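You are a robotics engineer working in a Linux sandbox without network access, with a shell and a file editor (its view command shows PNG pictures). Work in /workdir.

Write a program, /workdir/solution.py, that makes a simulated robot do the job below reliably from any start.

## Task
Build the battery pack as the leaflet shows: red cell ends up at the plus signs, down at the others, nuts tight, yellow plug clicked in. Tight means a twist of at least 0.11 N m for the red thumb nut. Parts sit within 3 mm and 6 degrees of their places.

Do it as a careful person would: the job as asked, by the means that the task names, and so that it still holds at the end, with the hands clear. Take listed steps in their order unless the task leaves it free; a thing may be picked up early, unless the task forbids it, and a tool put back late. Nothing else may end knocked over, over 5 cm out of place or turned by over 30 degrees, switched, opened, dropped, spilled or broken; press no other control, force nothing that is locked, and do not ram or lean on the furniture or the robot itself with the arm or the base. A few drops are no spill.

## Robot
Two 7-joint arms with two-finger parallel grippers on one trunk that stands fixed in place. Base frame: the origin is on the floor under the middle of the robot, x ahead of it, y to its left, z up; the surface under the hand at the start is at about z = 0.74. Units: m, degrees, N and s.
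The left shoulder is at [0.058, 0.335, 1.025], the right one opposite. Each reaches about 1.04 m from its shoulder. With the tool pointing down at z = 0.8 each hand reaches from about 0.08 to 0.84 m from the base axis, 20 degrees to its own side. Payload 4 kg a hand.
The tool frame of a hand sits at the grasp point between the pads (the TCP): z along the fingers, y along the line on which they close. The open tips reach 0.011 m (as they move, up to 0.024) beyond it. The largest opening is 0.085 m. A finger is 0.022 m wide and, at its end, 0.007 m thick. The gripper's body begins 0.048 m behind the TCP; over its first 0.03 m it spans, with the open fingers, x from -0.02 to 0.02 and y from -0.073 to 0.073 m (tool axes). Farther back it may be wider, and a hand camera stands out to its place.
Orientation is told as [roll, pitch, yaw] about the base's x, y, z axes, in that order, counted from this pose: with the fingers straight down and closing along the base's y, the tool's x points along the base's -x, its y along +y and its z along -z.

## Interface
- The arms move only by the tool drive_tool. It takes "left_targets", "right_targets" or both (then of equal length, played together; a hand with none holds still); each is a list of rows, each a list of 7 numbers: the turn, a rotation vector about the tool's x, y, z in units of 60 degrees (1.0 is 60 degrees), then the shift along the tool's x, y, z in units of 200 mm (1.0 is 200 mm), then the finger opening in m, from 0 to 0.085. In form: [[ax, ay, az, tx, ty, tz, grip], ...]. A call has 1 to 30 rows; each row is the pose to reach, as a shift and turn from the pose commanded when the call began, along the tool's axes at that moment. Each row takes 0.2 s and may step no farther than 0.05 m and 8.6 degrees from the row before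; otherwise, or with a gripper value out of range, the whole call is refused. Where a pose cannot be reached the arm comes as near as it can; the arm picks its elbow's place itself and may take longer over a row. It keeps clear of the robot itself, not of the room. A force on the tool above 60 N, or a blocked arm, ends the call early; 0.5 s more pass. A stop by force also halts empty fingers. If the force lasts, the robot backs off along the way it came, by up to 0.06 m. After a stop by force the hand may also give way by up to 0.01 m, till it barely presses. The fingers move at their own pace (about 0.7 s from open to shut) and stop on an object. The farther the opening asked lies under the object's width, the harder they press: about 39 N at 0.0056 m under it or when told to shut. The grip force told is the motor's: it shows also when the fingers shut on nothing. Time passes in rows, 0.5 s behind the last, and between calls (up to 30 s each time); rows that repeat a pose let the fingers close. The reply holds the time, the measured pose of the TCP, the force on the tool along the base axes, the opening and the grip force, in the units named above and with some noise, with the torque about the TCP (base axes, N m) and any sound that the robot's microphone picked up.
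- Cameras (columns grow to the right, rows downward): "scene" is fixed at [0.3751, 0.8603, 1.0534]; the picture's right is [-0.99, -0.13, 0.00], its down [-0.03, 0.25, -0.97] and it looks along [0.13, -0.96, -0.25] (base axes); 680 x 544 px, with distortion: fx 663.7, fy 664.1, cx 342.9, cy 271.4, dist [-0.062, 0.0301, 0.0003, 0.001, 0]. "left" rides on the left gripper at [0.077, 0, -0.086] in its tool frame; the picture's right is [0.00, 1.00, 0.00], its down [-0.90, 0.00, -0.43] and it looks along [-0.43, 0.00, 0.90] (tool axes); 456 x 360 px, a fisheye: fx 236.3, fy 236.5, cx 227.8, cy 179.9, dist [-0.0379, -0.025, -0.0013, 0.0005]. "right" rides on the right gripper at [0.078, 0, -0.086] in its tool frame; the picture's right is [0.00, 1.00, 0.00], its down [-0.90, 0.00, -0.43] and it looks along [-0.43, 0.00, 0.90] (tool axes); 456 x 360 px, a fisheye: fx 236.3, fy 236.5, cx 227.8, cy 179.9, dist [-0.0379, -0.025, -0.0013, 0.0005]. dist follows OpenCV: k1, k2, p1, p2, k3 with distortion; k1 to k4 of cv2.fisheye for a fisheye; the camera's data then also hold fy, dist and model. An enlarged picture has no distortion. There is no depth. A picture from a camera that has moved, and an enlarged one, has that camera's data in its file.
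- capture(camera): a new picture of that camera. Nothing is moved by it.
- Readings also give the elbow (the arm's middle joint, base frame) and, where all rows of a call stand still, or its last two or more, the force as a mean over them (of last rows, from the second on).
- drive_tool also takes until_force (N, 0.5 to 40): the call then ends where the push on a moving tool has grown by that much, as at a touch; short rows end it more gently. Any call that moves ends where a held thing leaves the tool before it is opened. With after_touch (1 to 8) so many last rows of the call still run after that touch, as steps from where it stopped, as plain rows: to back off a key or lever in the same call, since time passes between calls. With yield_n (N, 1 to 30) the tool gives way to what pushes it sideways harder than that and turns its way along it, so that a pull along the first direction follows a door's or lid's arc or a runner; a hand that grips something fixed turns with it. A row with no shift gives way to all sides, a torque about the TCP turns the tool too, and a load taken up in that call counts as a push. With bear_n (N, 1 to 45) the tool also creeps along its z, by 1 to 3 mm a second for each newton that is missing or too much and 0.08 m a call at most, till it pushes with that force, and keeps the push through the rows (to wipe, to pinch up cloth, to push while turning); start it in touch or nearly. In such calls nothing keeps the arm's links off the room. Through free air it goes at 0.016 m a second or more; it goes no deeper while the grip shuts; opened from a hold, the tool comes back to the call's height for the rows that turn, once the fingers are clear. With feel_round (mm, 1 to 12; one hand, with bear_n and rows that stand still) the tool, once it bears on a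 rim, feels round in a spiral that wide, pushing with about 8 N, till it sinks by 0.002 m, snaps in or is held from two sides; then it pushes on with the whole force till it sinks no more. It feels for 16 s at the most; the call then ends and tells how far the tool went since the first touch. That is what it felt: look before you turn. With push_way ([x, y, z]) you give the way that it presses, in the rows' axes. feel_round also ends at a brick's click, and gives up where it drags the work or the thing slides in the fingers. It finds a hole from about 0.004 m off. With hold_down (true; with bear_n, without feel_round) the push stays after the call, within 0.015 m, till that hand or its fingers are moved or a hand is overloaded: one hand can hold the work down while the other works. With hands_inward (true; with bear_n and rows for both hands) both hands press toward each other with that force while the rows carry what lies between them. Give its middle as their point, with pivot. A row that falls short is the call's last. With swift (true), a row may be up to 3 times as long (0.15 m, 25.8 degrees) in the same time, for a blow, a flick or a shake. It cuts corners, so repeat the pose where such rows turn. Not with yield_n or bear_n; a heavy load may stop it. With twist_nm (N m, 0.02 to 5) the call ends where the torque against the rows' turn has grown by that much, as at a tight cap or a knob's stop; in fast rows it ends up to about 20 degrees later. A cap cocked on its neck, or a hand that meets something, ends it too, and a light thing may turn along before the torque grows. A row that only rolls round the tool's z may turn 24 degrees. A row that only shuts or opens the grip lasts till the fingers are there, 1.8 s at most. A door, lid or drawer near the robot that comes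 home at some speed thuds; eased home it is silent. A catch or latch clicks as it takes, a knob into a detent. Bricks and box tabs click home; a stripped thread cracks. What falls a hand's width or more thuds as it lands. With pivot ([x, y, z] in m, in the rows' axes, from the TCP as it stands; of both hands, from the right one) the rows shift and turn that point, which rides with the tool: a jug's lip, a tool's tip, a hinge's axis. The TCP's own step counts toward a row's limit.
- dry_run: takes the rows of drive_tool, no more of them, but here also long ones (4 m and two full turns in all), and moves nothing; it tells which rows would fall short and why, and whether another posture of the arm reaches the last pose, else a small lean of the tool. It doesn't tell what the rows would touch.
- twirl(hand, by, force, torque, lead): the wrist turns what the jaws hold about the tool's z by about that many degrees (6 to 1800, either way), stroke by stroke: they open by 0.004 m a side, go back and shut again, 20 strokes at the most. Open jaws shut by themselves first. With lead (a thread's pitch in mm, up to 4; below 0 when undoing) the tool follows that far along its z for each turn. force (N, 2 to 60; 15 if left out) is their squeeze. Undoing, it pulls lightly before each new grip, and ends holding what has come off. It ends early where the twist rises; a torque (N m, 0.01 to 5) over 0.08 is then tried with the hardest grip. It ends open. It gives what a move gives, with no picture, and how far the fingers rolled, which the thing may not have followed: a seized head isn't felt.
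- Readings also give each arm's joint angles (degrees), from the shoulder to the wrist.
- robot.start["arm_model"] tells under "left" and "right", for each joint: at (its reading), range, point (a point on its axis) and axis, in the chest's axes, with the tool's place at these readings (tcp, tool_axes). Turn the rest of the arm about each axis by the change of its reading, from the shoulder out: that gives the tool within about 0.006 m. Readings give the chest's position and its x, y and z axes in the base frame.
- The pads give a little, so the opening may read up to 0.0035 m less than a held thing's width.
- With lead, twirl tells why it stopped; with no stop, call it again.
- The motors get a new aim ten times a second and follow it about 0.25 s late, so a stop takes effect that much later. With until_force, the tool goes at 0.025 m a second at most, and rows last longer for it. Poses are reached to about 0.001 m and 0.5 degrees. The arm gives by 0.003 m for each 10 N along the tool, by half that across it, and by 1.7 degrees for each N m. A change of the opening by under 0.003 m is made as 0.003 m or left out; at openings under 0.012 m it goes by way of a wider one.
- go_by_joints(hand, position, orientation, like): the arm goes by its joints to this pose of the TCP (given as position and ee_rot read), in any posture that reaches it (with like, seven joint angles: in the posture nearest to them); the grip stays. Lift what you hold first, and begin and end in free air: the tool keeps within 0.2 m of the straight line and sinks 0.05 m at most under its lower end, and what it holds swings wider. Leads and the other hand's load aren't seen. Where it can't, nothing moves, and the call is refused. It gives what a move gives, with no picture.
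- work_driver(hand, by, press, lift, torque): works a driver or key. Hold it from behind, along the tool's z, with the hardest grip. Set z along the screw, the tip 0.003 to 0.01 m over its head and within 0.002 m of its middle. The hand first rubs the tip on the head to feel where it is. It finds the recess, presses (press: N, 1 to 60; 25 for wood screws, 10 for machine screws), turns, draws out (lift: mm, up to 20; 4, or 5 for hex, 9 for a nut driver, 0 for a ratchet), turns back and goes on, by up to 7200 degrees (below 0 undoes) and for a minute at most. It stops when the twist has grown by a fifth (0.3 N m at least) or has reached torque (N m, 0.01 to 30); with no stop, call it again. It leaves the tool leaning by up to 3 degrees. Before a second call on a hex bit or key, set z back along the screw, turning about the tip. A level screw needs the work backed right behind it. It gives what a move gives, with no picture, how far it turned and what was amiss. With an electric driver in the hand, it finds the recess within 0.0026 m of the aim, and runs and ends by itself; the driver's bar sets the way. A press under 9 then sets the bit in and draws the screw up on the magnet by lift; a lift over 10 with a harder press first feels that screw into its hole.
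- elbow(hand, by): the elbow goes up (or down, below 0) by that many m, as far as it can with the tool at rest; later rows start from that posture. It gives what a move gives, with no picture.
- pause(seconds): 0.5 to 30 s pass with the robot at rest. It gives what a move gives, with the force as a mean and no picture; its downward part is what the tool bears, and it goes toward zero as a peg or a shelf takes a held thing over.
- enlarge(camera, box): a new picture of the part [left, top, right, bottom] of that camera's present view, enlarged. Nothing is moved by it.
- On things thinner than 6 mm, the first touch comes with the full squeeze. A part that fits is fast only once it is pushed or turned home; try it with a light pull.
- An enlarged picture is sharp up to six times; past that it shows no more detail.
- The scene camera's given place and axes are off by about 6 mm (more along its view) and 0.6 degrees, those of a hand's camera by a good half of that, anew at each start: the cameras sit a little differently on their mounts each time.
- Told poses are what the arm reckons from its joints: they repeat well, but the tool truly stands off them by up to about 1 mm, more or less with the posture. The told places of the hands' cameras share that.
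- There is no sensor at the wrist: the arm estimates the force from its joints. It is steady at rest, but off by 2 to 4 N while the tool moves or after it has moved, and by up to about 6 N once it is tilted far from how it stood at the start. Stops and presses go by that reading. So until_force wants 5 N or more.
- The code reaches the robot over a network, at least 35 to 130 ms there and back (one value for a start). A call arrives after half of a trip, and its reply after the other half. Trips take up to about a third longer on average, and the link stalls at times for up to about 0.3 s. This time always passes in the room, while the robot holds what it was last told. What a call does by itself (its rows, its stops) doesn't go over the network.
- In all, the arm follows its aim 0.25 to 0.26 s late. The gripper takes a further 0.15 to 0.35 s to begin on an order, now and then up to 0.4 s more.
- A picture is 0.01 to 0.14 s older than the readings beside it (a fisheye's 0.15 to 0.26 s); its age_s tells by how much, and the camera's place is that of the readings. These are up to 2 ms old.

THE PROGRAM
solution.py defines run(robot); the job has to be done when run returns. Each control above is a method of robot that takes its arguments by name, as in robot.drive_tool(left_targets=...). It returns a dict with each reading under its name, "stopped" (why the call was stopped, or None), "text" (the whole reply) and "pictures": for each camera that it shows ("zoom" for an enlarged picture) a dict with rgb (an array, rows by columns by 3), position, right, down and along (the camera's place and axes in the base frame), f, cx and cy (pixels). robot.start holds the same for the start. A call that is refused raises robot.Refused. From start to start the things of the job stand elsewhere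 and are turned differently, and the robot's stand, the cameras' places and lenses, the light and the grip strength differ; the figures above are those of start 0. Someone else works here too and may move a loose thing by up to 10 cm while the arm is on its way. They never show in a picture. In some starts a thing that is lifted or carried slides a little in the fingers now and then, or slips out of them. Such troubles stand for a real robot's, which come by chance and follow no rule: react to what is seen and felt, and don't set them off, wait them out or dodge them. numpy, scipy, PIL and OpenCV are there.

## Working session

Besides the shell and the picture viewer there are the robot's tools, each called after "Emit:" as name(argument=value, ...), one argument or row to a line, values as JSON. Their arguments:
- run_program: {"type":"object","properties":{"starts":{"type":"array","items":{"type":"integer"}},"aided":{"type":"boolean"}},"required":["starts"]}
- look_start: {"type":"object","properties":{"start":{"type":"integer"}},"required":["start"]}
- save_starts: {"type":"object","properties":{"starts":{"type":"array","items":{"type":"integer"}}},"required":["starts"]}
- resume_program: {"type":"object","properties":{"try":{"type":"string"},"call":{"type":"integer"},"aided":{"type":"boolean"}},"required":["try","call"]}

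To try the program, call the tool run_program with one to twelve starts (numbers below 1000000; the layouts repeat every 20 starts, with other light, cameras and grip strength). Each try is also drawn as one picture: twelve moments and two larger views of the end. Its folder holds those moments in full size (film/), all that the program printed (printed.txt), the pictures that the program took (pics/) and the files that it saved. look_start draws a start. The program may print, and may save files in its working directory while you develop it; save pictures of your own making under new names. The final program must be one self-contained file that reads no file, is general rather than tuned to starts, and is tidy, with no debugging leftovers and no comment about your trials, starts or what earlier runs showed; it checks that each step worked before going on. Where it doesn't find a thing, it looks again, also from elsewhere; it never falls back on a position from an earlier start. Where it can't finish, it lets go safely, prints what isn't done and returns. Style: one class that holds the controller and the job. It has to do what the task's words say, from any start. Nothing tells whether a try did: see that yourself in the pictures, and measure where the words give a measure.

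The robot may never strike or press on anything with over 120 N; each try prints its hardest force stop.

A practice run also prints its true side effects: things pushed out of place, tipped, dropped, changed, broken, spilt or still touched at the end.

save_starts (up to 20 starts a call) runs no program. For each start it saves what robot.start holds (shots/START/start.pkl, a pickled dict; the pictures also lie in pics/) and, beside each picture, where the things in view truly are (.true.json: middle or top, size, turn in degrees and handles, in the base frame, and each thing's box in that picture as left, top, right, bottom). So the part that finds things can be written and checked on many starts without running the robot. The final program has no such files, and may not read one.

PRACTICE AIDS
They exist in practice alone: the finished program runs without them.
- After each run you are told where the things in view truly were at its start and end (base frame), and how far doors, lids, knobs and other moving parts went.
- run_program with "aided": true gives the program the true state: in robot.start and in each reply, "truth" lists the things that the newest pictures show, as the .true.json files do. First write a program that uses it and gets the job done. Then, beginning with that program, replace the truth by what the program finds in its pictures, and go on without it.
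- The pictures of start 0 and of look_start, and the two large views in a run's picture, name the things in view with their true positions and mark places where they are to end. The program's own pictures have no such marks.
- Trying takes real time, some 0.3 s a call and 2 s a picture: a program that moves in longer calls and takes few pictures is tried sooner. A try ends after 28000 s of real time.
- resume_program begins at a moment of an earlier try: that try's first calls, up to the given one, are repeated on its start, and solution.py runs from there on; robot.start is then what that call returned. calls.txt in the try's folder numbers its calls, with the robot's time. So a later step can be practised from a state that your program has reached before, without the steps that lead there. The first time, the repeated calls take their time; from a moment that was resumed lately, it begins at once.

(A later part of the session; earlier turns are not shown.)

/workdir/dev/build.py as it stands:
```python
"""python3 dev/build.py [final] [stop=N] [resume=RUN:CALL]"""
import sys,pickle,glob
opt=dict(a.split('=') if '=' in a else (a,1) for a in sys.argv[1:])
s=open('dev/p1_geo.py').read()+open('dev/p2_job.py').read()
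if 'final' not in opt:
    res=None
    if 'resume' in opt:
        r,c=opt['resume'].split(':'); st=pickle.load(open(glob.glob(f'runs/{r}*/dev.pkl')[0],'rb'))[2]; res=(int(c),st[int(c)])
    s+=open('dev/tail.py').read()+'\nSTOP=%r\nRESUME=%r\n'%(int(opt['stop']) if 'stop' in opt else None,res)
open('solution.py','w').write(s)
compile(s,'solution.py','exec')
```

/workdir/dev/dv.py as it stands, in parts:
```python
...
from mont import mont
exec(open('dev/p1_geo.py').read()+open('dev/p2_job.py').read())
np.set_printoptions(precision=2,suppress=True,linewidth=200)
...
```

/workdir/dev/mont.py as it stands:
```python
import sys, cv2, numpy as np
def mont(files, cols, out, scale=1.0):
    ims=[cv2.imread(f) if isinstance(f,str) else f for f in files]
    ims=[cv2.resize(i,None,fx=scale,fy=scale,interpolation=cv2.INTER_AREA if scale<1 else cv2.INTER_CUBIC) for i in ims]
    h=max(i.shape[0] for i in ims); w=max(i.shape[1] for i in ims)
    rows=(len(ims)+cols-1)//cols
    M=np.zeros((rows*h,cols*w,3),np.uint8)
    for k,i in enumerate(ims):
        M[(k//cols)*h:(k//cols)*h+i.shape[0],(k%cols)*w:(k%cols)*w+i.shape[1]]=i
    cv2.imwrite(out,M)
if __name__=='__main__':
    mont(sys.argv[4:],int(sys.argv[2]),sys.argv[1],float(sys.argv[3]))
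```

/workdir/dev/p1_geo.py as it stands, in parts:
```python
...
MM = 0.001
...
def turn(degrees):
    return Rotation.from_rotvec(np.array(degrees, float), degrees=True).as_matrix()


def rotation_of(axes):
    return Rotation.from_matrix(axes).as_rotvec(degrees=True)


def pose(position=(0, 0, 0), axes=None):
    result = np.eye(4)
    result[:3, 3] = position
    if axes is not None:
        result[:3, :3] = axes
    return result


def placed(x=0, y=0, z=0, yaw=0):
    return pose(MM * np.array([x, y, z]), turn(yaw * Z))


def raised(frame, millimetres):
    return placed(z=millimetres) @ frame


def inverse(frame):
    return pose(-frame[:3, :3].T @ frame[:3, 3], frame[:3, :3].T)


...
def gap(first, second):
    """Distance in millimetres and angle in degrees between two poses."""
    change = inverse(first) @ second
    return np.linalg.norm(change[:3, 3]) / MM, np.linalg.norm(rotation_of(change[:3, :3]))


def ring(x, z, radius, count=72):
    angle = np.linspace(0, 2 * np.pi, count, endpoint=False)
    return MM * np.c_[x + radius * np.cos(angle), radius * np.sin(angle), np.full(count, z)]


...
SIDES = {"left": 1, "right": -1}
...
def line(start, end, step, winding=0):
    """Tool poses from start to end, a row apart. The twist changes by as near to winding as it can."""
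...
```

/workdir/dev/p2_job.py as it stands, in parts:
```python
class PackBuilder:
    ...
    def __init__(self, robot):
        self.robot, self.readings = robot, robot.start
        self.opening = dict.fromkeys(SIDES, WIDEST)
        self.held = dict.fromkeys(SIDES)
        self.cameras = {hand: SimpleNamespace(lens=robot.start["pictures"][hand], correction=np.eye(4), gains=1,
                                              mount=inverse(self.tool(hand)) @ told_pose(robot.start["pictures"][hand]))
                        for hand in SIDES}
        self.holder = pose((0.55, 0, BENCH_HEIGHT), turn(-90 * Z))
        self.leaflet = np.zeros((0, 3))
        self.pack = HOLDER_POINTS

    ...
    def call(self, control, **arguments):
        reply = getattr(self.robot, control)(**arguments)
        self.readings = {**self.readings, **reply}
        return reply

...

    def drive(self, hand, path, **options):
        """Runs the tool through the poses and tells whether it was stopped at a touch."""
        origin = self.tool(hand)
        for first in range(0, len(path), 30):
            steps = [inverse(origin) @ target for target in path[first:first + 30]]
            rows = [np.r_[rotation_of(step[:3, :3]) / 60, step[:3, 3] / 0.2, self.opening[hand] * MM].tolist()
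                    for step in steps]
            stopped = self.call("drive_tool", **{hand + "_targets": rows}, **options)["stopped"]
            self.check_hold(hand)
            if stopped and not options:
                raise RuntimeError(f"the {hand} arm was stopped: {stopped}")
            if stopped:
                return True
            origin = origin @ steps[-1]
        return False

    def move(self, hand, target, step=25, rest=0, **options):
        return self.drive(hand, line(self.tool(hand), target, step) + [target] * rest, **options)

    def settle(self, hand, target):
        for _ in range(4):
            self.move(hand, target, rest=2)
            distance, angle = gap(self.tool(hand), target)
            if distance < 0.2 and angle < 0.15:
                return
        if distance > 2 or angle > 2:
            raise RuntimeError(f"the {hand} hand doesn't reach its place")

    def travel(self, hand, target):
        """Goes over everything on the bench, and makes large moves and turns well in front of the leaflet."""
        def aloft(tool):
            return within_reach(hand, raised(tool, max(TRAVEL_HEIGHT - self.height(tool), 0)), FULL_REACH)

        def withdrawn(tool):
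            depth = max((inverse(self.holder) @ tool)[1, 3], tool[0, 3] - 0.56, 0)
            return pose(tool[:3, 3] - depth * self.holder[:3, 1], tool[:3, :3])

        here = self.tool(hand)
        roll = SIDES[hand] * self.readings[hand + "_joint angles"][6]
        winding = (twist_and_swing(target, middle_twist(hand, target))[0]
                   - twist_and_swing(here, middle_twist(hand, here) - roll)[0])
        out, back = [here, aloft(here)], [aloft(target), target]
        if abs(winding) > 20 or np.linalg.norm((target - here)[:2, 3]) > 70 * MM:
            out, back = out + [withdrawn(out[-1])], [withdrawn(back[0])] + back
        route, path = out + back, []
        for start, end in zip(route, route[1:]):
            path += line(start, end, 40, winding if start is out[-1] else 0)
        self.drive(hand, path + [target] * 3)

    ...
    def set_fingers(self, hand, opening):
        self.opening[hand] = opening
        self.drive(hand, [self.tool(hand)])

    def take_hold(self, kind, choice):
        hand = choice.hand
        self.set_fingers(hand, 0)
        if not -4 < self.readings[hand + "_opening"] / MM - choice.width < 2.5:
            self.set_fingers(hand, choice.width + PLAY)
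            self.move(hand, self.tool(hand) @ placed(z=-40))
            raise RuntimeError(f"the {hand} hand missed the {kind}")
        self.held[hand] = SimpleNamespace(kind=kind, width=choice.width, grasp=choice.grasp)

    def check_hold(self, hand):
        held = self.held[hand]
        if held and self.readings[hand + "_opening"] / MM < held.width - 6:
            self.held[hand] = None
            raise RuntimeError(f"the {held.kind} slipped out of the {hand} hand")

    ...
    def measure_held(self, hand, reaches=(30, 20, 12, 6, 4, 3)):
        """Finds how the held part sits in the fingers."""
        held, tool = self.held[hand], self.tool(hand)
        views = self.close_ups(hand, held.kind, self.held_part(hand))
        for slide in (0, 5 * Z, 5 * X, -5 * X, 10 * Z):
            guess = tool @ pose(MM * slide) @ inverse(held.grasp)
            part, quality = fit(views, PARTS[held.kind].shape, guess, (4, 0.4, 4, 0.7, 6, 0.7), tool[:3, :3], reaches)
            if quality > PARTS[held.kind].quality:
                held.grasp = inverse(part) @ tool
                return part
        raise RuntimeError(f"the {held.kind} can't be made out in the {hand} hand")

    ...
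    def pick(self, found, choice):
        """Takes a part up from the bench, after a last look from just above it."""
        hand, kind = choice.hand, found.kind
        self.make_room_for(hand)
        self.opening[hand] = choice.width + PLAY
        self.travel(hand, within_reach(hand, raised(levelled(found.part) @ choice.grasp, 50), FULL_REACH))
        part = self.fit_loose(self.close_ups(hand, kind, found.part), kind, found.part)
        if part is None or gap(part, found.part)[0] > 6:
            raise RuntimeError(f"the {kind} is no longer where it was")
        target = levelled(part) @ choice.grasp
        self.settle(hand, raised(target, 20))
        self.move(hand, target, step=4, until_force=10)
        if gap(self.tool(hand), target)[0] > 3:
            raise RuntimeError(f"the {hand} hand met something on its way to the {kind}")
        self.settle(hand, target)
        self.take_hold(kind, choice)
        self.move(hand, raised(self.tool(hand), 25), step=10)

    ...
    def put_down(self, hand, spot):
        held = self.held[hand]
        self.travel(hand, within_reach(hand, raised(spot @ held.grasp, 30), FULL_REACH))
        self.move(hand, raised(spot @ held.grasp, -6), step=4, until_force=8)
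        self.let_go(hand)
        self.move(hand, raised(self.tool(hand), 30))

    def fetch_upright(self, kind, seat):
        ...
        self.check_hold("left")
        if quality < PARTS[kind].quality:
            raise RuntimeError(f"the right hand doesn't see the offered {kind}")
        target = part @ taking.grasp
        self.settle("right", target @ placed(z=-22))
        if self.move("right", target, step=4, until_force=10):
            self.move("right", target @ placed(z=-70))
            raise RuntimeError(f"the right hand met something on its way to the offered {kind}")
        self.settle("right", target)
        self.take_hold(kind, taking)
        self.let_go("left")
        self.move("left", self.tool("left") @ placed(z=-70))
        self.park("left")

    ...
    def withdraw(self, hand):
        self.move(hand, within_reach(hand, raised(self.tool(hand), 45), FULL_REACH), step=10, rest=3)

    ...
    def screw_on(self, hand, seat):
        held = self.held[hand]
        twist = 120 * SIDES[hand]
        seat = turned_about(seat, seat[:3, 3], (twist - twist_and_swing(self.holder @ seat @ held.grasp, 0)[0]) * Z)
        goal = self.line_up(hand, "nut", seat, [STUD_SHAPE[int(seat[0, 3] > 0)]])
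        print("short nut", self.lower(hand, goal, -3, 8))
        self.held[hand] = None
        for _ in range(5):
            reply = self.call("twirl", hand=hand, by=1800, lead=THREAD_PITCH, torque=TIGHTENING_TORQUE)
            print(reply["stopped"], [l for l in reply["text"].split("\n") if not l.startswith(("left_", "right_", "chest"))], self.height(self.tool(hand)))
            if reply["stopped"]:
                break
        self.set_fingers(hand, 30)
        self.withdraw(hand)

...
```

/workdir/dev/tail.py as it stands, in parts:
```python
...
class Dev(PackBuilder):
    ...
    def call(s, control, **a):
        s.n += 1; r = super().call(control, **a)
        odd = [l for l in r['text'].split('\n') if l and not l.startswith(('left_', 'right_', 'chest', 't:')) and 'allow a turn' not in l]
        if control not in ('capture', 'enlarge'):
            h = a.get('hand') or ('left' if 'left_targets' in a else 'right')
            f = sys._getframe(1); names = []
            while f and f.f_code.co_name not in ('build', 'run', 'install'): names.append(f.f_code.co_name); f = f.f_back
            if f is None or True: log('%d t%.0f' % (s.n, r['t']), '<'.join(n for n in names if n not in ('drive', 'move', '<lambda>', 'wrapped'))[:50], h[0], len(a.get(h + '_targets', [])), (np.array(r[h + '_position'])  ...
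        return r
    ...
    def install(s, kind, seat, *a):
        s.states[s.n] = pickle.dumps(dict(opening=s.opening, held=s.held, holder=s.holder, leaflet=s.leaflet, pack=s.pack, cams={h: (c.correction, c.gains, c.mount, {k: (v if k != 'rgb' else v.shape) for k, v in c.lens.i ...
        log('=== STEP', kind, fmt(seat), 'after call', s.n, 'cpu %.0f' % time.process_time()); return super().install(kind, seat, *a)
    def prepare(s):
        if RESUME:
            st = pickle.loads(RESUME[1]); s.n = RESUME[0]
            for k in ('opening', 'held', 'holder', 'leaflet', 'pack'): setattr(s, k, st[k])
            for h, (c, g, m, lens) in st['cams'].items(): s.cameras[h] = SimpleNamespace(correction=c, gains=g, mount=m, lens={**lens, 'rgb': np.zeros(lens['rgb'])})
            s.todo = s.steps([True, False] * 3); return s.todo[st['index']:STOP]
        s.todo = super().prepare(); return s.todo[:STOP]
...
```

```bash
cd /workdir && cut -c1-220 runs/008_start0/log.txt
```

```text
arrive  -0.2   0.5  -0.2 |   0.1  -0.0  -0.1 [24.0, 54.2, -18.4, 55.4, 15.5, 72.4, 45.2]
x  0.1  -0.3   0.6   0.1 |   0.1  -0.0   0.0 [23.9, 54.2, -18.4, 55.4, 15.5, 72.4, 45.3]
x  0.1  -0.4   0.6   0.0 |   0.1  -0.0   0.0 [23.9, 54.2, -18.4, 55.4, 15.5, 72.4, 45.3]
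x  0.1  -0.5   0.6   0.0 |   0.1  -0.0   0.0 [23.9, 54.2, -18.4, 55.4, 15.5, 72.4, 45.3]
x  0.3   0.2   0.5   0.1 |   0.1  -0.0   0.0 [24.0, 54.3, -18.4, 55.1, 15.5, 72.5, 45.3]
x  0.3  -0.1   0.6   0.2 |   0.1  -0.0   0.0 [24.0, 54.3, -18.4, 55.1, 15.5, 72.5, 45.3]
x -0.1   0.0   0.6   0.2 |   0.1  -0.0   0.0 [24.0, 54.3, -18.4, 55.1, 15.5, 72.5, 45.3]
x -0.1   0.1   0.6   0.2 |   0.1  -0.0   0.0 [24.0, 54.3, -18.4, 55.1, 15.5, 72.5, 45.3]
x -0.1   0.2   0.6   0.2 |   0.1  -0.0   0.0 [24.0, 54.3, -18.4, 55.1, 15.5, 72.5, 45.3]
x -0.3  -0.5   0.4   0.2 |   0.1  -0.0   0.0 [23.9, 54.2, -18.4, 55.4, 15.5, 72.4, 45.3]
x -0.3  -0.2   0.4   0.2 |   0.1  -0.0   0.0 [23.9, 54.2, -18.4, 55.4, 15.5, 72.4, 45.3]
x  1.0   0.0   0.3   0.0 |   0.1  -0.0   0.0 [23.9, 54.3, -18.4, 55.1, 15.5, 72.5, 45.3]
x -1.0   0.0   0.2   0.1 |   0.1  -0.0   0.0 [23.9, 54.2, -18.4, 55.4, 15.5, 72.3, 45.3]
y  0.1   0.0   0.1   0.0 |   0.1  -0.0   0.0 [23.9, 54.2, -18.4, 55.4, 15.5, 72.4, 45.3]
y  0.1   0.0   0.0   0.1 |   0.1  -0.0   0.0 [23.9, 54.2, -18.4, 55.4, 15.5, 72.4, 45.3]
y  0.1  -0.1  -0.1   0.1 |   0.1  -0.0   0.0 [23.9, 54.2, -18.4, 55.4, 15.5, 72.4, 45.3]
y  0.3  -0.1  -0.4   0.0 |   0.1  -0.0   0.0 [23.9, 54.2, -18.4, 55.4, 15.5, 72.4, 45.3]
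y  0.3  -0.2   0.4  -0.1 |   0.1  -0.0   0.0 [24.0, 54.2, -18.4, 55.3, 15.5, 72.4, 45.2]
y -0.1  -0.2   0.5  -0.1 |   0.1  -0.0   0.0 [24.0, 54.2, -18.4, 55.3, 15.5, 72.4, 45.2]
y -0.1  -0.2   0.6   0.0 |   0.1  -0.0   0.0 [24.0, 54.2, -18.4, 55.3, 15.5, 72.4, 45.2]
y -0.1  -0.2   0.7  -0.1 |   0.1  -0.0   0.0 [24.0, 54.2, -18.4, 55.3, 15.5, 72.4, 45.2]
y -0.3  -0.1  -0.1   0.1 |   0.1  -0.0   0.0 [23.9, 54.2, -18.4, 55.4, 15.5, 72.3, 45.3]
y -0.3  -0.2   0.2   0.1 |   0.1  -0.0   0.0 [23.9, 54.2, -18.4, 55.4, 15.5, 72.3, 45.3]
y  1.0  -0.3   0.3  -0.1 |   0.1  -0.0   0.0 [24.0, 54.2, -18.4, 55.3, 15.5, 72.4, 45.2]
y -1.0  -0.2   0.4  -0.2 |   0.1  -0.0   0.0 [23.9, 54.2, -18.4, 55.5, 15.5, 72.3, 45.3]
z  0.1  -0.2   0.4  -0.3 |   0.1  -0.0   0.0 [23.9, 54.2, -18.4, 55.5, 15.5, 72.3, 45.3]
z  0.1  -0.2   0.0   0.8 |   0.1  -0.0   0.0 [23.9, 54.1, -18.4, 55.4, 15.4, 72.4, 45.3]
z  0.1  -0.2   0.0   0.6 |   0.1  -0.0   0.0 [23.9, 54.1, -18.4, 55.4, 15.4, 72.4, 45.3]
z  0.3  -0.2   0.0   0.3 |   0.1  -0.0   0.0 [23.9, 54.1, -18.4, 55.4, 15.4, 72.4, 45.3]
z  0.3  -0.2   0.0   0.0 |   0.1  -0.0   0.0 [23.9, 54.1, -18.4, 55.4, 15.4, 72.4, 45.3]
z -0.1  -0.2   0.0   0.1 |   0.1  -0.0   0.0 [23.9, 54.1, -18.4, 55.4, 15.4, 72.4, 45.3]
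z -0.1  -0.2   0.0   0.2 |   0.1  -0.0   0.0 [23.9, 54.1, -18.4, 55.4, 15.4, 72.4, 45.3]
z -0.1  -0.2   0.0   0.3 |   0.1  -0.0   0.0 [23.9, 54.1, -18.4, 55.4, 15.4, 72.4, 45.3]
z -0.3  -0.2   0.0   0.6 |   0.1  -0.0   0.0 [23.9, 54.1, -18.4, 55.4, 15.4, 72.4, 45.3]
z -0.3  -0.2   0.0   0.9 |   0.1  -0.0   0.0 [23.9, 54.1, -18.4, 55.4, 15.4, 72.4, 45.3]
z  1.0  -0.2   0.0  -0.1 |   0.1  -0.0   0.0 [23.9, 54.1, -18.4, 55.4, 15.4, 72.4, 45.3]
z -1.0  -0.2   0.0   0.9 |   0.1  -0.0   0.0 [23.9, 54.1, -18.4, 55.4, 15.4, 72.4, 45.3]
up   0.0   0.2   0.5 |   0.2  -0.0  -0.0 [23.9, 53.6, -18.5, 54.6, 15.3, 73.6, 45.5]
down 6   0.3   0.5   0.1 |   0.1  -0.0   0.0 [24.0, 53.9, -18.4, 54.8, 15.4, 73.3, 45.4]
down 3   0.2   0.1  -0.2 |   0.1  -0.0   0.0 [24.0, 54.1, -18.4, 55.1, 15.4, 72.8, 45.4]
down 0   0.2   0.3  -0.3 |   0.1  -0.0   0.0 [24.0, 54.3, -18.3, 55.3, 15.4, 72.4, 45.3]
down -5   0.3   0.8   0.1 |   0.1  -0.0   0.0 [24.0, 54.5, -18.3, 55.6, 15.5, 71.8, 45.2]
down -10  -0.3   0.5   0.3 |   0.1  -0.0   0.0 [23.9, 54.7, -18.2, 56.2, 15.6, 71.1, 45.1]
down -20  -0.3   0.4  -0.6 |   0.1  -0.0   0.0 [23.9, 55.4, -18.1, 56.9, 15.7, 69.8, 45.0]
up   0.6   0.4   0.9 |   0.2  -0.1  -0.0 [23.9, 53.6, -18.4, 54.5, 15.2, 73.7, 45.5]
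down 6   0.1   0.4   0.1 |   0.1  -0.0   0.0 [24.0, 53.9, -18.3, 54.8, 15.3, 73.3, 45.5]
down 3   0.1   0.6   0.4 |   0.1  -0.0   0.0 [24.0, 54.1, -18.3, 55.0, 15.3, 72.9, 45.4]
down 0  -0.3   0.3   0.7 |   0.1  -0.0   0.0 [23.9, 54.2, -18.3, 55.3, 15.4, 72.5, 45.4]
down -5   0.2   0.6  -0.3 |   0.1  -0.0   0.0 [23.9, 54.5, -18.2, 55.7, 15.4, 71.7, 45.3]
down -10   0.1   0.3   0.0 |   0.1  -0.0   0.0 [23.9, 54.8, -18.2, 56.1, 15.5, 71.1, 45.2]
down -20  -0.1   0.8  -0.4 |   0.1  -0.0   0.0 [23.9, 55.4, -18.0, 56.8, 15.6, 69.8, 45.1]
up   0.4   0.7   0.4 |   0.2  -0.0  -0.0 [23.9, 53.7, -18.3, 54.4, 15.2, 73.7, 45.6]
down 6  -0.4  -0.7  -0.1 |   0.1  -0.0   0.0 [23.8, 53.8, -18.3, 55.1, 15.2, 73.1, 45.6]
down 3  -0.4  -0.2   0.6 |   0.1  -0.0   0.0 [23.9, 53.9, -18.3, 55.2, 15.3, 72.8, 45.5]
down 0  -0.1   0.0   0.1 |   0.1  -0.0   0.0 [23.9, 54.2, -18.2, 55.4, 15.3, 72.4, 45.5]
down -5   0.1   0.2   0.3 |   0.1  -0.0   0.0 [23.9, 54.5, -18.1, 55.7, 15.4, 71.8, 45.4]
down -10   0.1   0.3   0.4 |   0.1  -0.0   0.0 [23.9, 54.8, -18.1, 56.0, 15.4, 71.2, 45.3]
down -20  -0.2  -0.2  -0.3 |   0.1   0.1   0.0 [23.8, 55.3, -18.0, 56.9, 15.6, 69.8, 45.2]
up  -0.3   0.0   0.7 |   0.2  -0.0  -0.0 [23.8, 53.6, -18.3, 54.6, 15.1, 73.7, 45.7]
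guarded down 6  -0.4   0.1   0.3 |   0.1  -0.0   0.0 [23.9, 53.8, -18.2, 54.9, 15.2, 73.2, 45.6]
guarded down 3  -0.6  -0.1   0.2 |   0.1  -0.0   0.0 [23.9, 54.0, -18.2, 55.2, 15.2, 72.8, 45.6]
guarded down 0  -0.6   0.0   0.4 |   0.1  -0.0   0.0 [23.8, 54.1, -18.1, 55.4, 15.3, 72.4, 45.5]
guarded down -5  -0.4   0.5   0.2 |   0.1  -0.0   0.0 [23.9, 54.4, -18.1, 55.8, 15.3, 71.7, 45.5]
guarded down -10  -0.2   0.3   0.7 |   0.1  -0.0   0.0 [23.9, 54.7, -18.0, 56.1, 15.4, 71.2, 45.4]
guarded down -20  -0.4   0.5  -0.1 |   0.1  -0.0   0.0 [23.9, 55.3, -17.9, 56.8, 15.5, 69.9, 45.2]
```

```bash
cd /workdir && python3 - <<'E'
j=open('dev/p2_job.py').read()
a=j.index('    def drive(self'); b=j.index('    def travel')
j=j[:a]+'''    def drive(self, hand, path, **options):
        """Runs the tool through the poses and tells whether it was stopped at a touch.

        Rows count from the commanded pose. The tool rests a little off it, so that pose is
        reckoned along and only drawn gently towards the readings.
        """
        for first in range(0, len(path), 30):
            steps = [inverse(self.aim[hand]) @ target for target in path[first:first + 30]]
            rows = [np.r_[rotation_of(step[:3, :3]) / 60, step[:3, 3] / 0.2, self.opening[hand] * MM].tolist()
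                    for step in steps]
            stopped = self.call("drive_tool", **{hand + "_targets": rows}, **options)["stopped"]
            aim, tool = self.aim[hand] @ steps[-1], self.tool(hand)
            distance, angle = gap(aim, tool)
            self.aim[hand] = tool if stopped or distance > 1.5 or angle > 0.9 else between(aim, tool, 0.25)
            self.check_hold(hand)
            if stopped and not options:
                raise RuntimeError(f"the {hand} arm was stopped: {stopped}")
            if stopped:
                return True
        return False

    def move(self, hand, target, step=25, rest=0, **options):
        return self.drive(hand, line(self.aim[hand], target, step) + [target] * rest, **options)

    def settle(self, hand, target):
        for allowed in (0.8, 0.8, 2):
            self.move(hand, target, rest=1)
            distance, angle = gap(self.tool(hand), target)
            if distance < allowed and angle < allowed / 2:
                return
        raise RuntimeError(f"the {hand} hand doesn't reach its place")

'''+j[b:]
j=j.replace('''        self.held = dict.fromkeys(SIDES)
''','''        self.aim = {hand: self.tool(hand) for hand in SIDES}
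        self.held = dict.fromkeys(SIDES)
''')
j=j.replace("        here = self.tool(hand)\n        roll","        here = self.aim[hand]\n        roll")
j=j.replace("self.drive(hand, [self.tool(hand)])","self.drive(hand, [self.aim[hand]])")
j=j.replace('''        self.settle(hand, target)
        self.take_hold(kind, choice)''','''        self.take_hold(kind, choice)''')
j=j.replace('''        self.settle("right", target)
        self.take_hold''','''        self.take_hold''')
j=j.replace("raised(self.tool(hand), 25)","raised(self.aim[hand], 25)").replace("raised(self.tool(hand), 30)","raised(self.aim[hand], 30)").replace("raised(self.tool(hand), 45)","raised(self.aim[hand], 45)")
j=j.replace('self.tool("left") @ placed(z=-70)','self.aim["left"] @ placed(z=-70)').replace('self.tool(hand) @ placed(z=-40)','self.aim[hand] @ placed(z=-40)')
j=j.replace("(4, 0.4, 4, 0.7, 6, 0.7)","(4, 1, 4, 0.7, 6, 0.7)")
j=j.replace('''        self.set_fingers(hand, 30)
        self.withdraw(hand)''','''        self.aim[hand] = self.tool(hand)
        self.set_fingers(hand, 30)
        self.withdraw(hand)''')
open('dev/p2_job.py','w').write(j)
s=open('dev/p1_geo.py').read()
s=s.replace('''def ring(x''','''def between(first, second, share):
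    change = inverse(first) @ second
    return first @ pose(share * change[:3, 3], turn(share * rotation_of(change[:3, :3])))


def ring(x''')
open('dev/p1_geo.py','w').write(s)
t=open('dev/tail.py').read()
t=t.replace("dict(opening=s.opening,","dict(aim=s.aim, opening=s.opening,").replace("for k in ('opening',","for k in ('aim', 'opening',")
t=t.replace("names if n not in ('drive', 'move', '<lambda>', 'wrapped'))[:50]","dict.fromkeys(names) if n not in ('drive', 'move', '<lambda>', 'make_room_for', 'prepare'))[:34]")
open('dev/tail.py','w').write(t)
E
python3 dev/build.py
```

```text
(no output)
```

Emit:
run_program(
  starts=[0],
)

```text
start 0: the program ran to its end; ended at 1286 s after 508 calls; force stops 0; side effects: none; picture: runs/009_start0/film.png
truly, at the start (base frame, m): green cell middle [0.493, 0.286, 0.759], turned -98.0 degrees; green cell middle [0.487, 0.245, 0.759], turned -98.0 degrees; green cell middle [0.482, 0.203, 0.759], turned -98.0 degrees; green cell middle [0.476, 0.162, 0.759], turned -98.0 degrees; green cell middle [0.47, 0.12, 0.759], turned -98.0 degrees; green cell middle [0.464, 0.078, 0.759], turned -98.0 degrees; grey cell frame middle [0.446, -0.28, 0.747], turned -78.0 degrees; copper link middle [0.687, 0.019, 0.748], turned 4.0 degrees; copper link middle [0.73, -0.351, 0.748], turned 39.0 degrees; copper link middle [0.48, 0.009, 0.748], turned 22.0 degrees; blue pack cover middle [0.576, -0.319, 0.747], turned -99.0 degrees; red thumb nut middle [0.599, 0.343, 0.746], turned 83.0 degrees; red thumb nut middle [0.709, 0.273, 0.746], turned 20.0 degrees; yellow arming plug middle [0.564, 0.188, 0.746], turned -127.0 degrees; cell board middle [0.479, 0.182, 0.745], turned -98.0 degrees; plug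 rest middle [0.632, 0.186, 0.746], turned -95.0 degrees
truly, at the end (base frame, m): green cell middle [0.598, -0.087, 0.771], turned -3.0 degrees; green cell middle [0.602, -0.035, 0.771], turned -4.0 degrees; green cell middle [0.607, 0.017, 0.771], turned -4.0 degrees; green cell middle [0.6, -0.061, 0.771], turned 176.0 degrees; green cell middle [0.604, -0.009, 0.771], turned 177.0 degrees; green cell middle [0.609, 0.043, 0.771], turned 174.0 degrees; grey cell frame middle [0.603, -0.022, 0.791], turned -95.0 degrees; blue pack cover middle [0.603, -0.022, 0.805], turned -95.0 degrees; red thumb nut middle [0.595, -0.113, 0.818], turned 144.0 degrees; red thumb nut middle [0.612, 0.07, 0.818], turned 25.0 degrees; yellow arming plug middle [0.593, -0.133, 0.779], turned -95.0 degrees; folded yellow club t-shirt middle [0.528, 0.657, 0.75], turned -96.0 degrees; cell board middle [0.479, 0.182, 0.745], turned -98.0 degrees; damper middle [0.393, -0.769, 0.8], turned -95.0 degrees; red coil spring middle [0.487, -0.765, 0.769], turned -95.0 degrees; plug rest middle [0.632, 0.186, 0.746], turned -95.0 degrees
0.1532, 0.8021]
right_ee_rot: [-0.5, -26.9, 84.6]
right_contact_force: [-0.4, 2.2, -1.1]
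right_torque: [-0.25, 0.1, 0.0]
right_opening: 0.0201
right_grip_force: 39.0
right_joint angles: [23.9, 50.4, 33.5, 92.2, -64.5, 60.4, -54.0]
right_elbow: [0.3609, -0.2041, 1.291]
right joints allow a turn about the tool's z of: [120.0, -320.0]
chest position: [0.0, -0.0, 1.0248]
chest axes: [[1.0, 0.0, 0.0], [0.0, 1.0, 0.0], [0.0, 0.0, 1.0]]
stopped in row 6 (right hand): the force on the tool changed by as much as was asked; the commanded pose now lies on the row's line, as far along as the tool got
short plug 9.762321859154934 t: 1273.2
left_position: [0.3799, 0.4299, 0.9999]
left_ee_rot: [0.2, -0.2, 120.1]
left_contact_force: [-0.1, -0.1, 0.5]
left_torque: [0.09, -0.07, 0.01]
left_opening: 0.0255
left_grip_force: 0.0
left_joint angles: [-16.8, 7.0, 0.8, 108.0, 0.0, 65.2, 77.5]
left_elbow: [0.1072, 0.3501, 1.442]
right_position: [0.5913, -0.1531, 0.802]
right_ee_rot: [-0.2, -26.8, 84.9]
right_contact_force: [-1.3, 4.7, -0.5]
right_torque: [-0.49, -0.03, -0.08]
right_opening: 0.0201
right_grip_force: 38.8
right_joint angles: [23.6, 50.5, 33.1, 91.8, -63.9, 60.6, -54.2]
right_elbow: [0.362, -0.205, 1.2899]
right joints allow a turn about the tool's z of: [120.0, -320.0]
chest position: [0.0, -0.0, 1.0248]
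chest axes: [[1.0, 0.0, 0.0001], [0.0, 1.0, 0.0], [-0.0001, 0.0, 1.0]]
stopped in row 6 (right hand): the force on the tool changed by as much as was asked; the commanded pose now lies on the row's line, as far along as the tool got
short plug 9.753388817600463 t: 1275.5
left_position: [0.3799, 0.4298, 0.9999]
left_ee_rot: [0.2, -0.2, 120.1]
left_contact_force: [-0.4, -0.5, 1.1]
left_torque: [0.13, 0.0, 0.06]
left_opening: 0.0258
left_grip_force: 0.0
left_joint angles: [-16.8, 7.0, 0.8, 108.0, 0.0, 65.2, 77.5]
left_elbow: [0.1072, 0.3501, 1.442]
right_position: [0.592, -0.1544, 0.8019]
right_ee_rot: [-0.4, -27.1, 84.7]
right_contact_force: [-1.8, 1.6, 1.6]
right_torque: [-0.31, -0.11, -0.22]
right_opening: 0.0201
right_grip_force: 38.8
right_joint angles: [23.1, 50.4, 32.6, 92.0, -64.1, 60.2, -53.9]
right_elbow: [0.363, -0.208, 1.291]
right joints allow a turn about the tool's z of: [120.0, -320.0]
chest position: [-0.0001, -0.0, 1.0248]
chest axes: [[1.0, 0.0, 0.0001], [0.0, 1.0, 0.0], [-0.0001, 0.0, 1.0]]
stopped in row 8 (right hand): the force on the tool changed by as much as was asked; the commanded pose now lies on the row's line, as far along as the tool got
```

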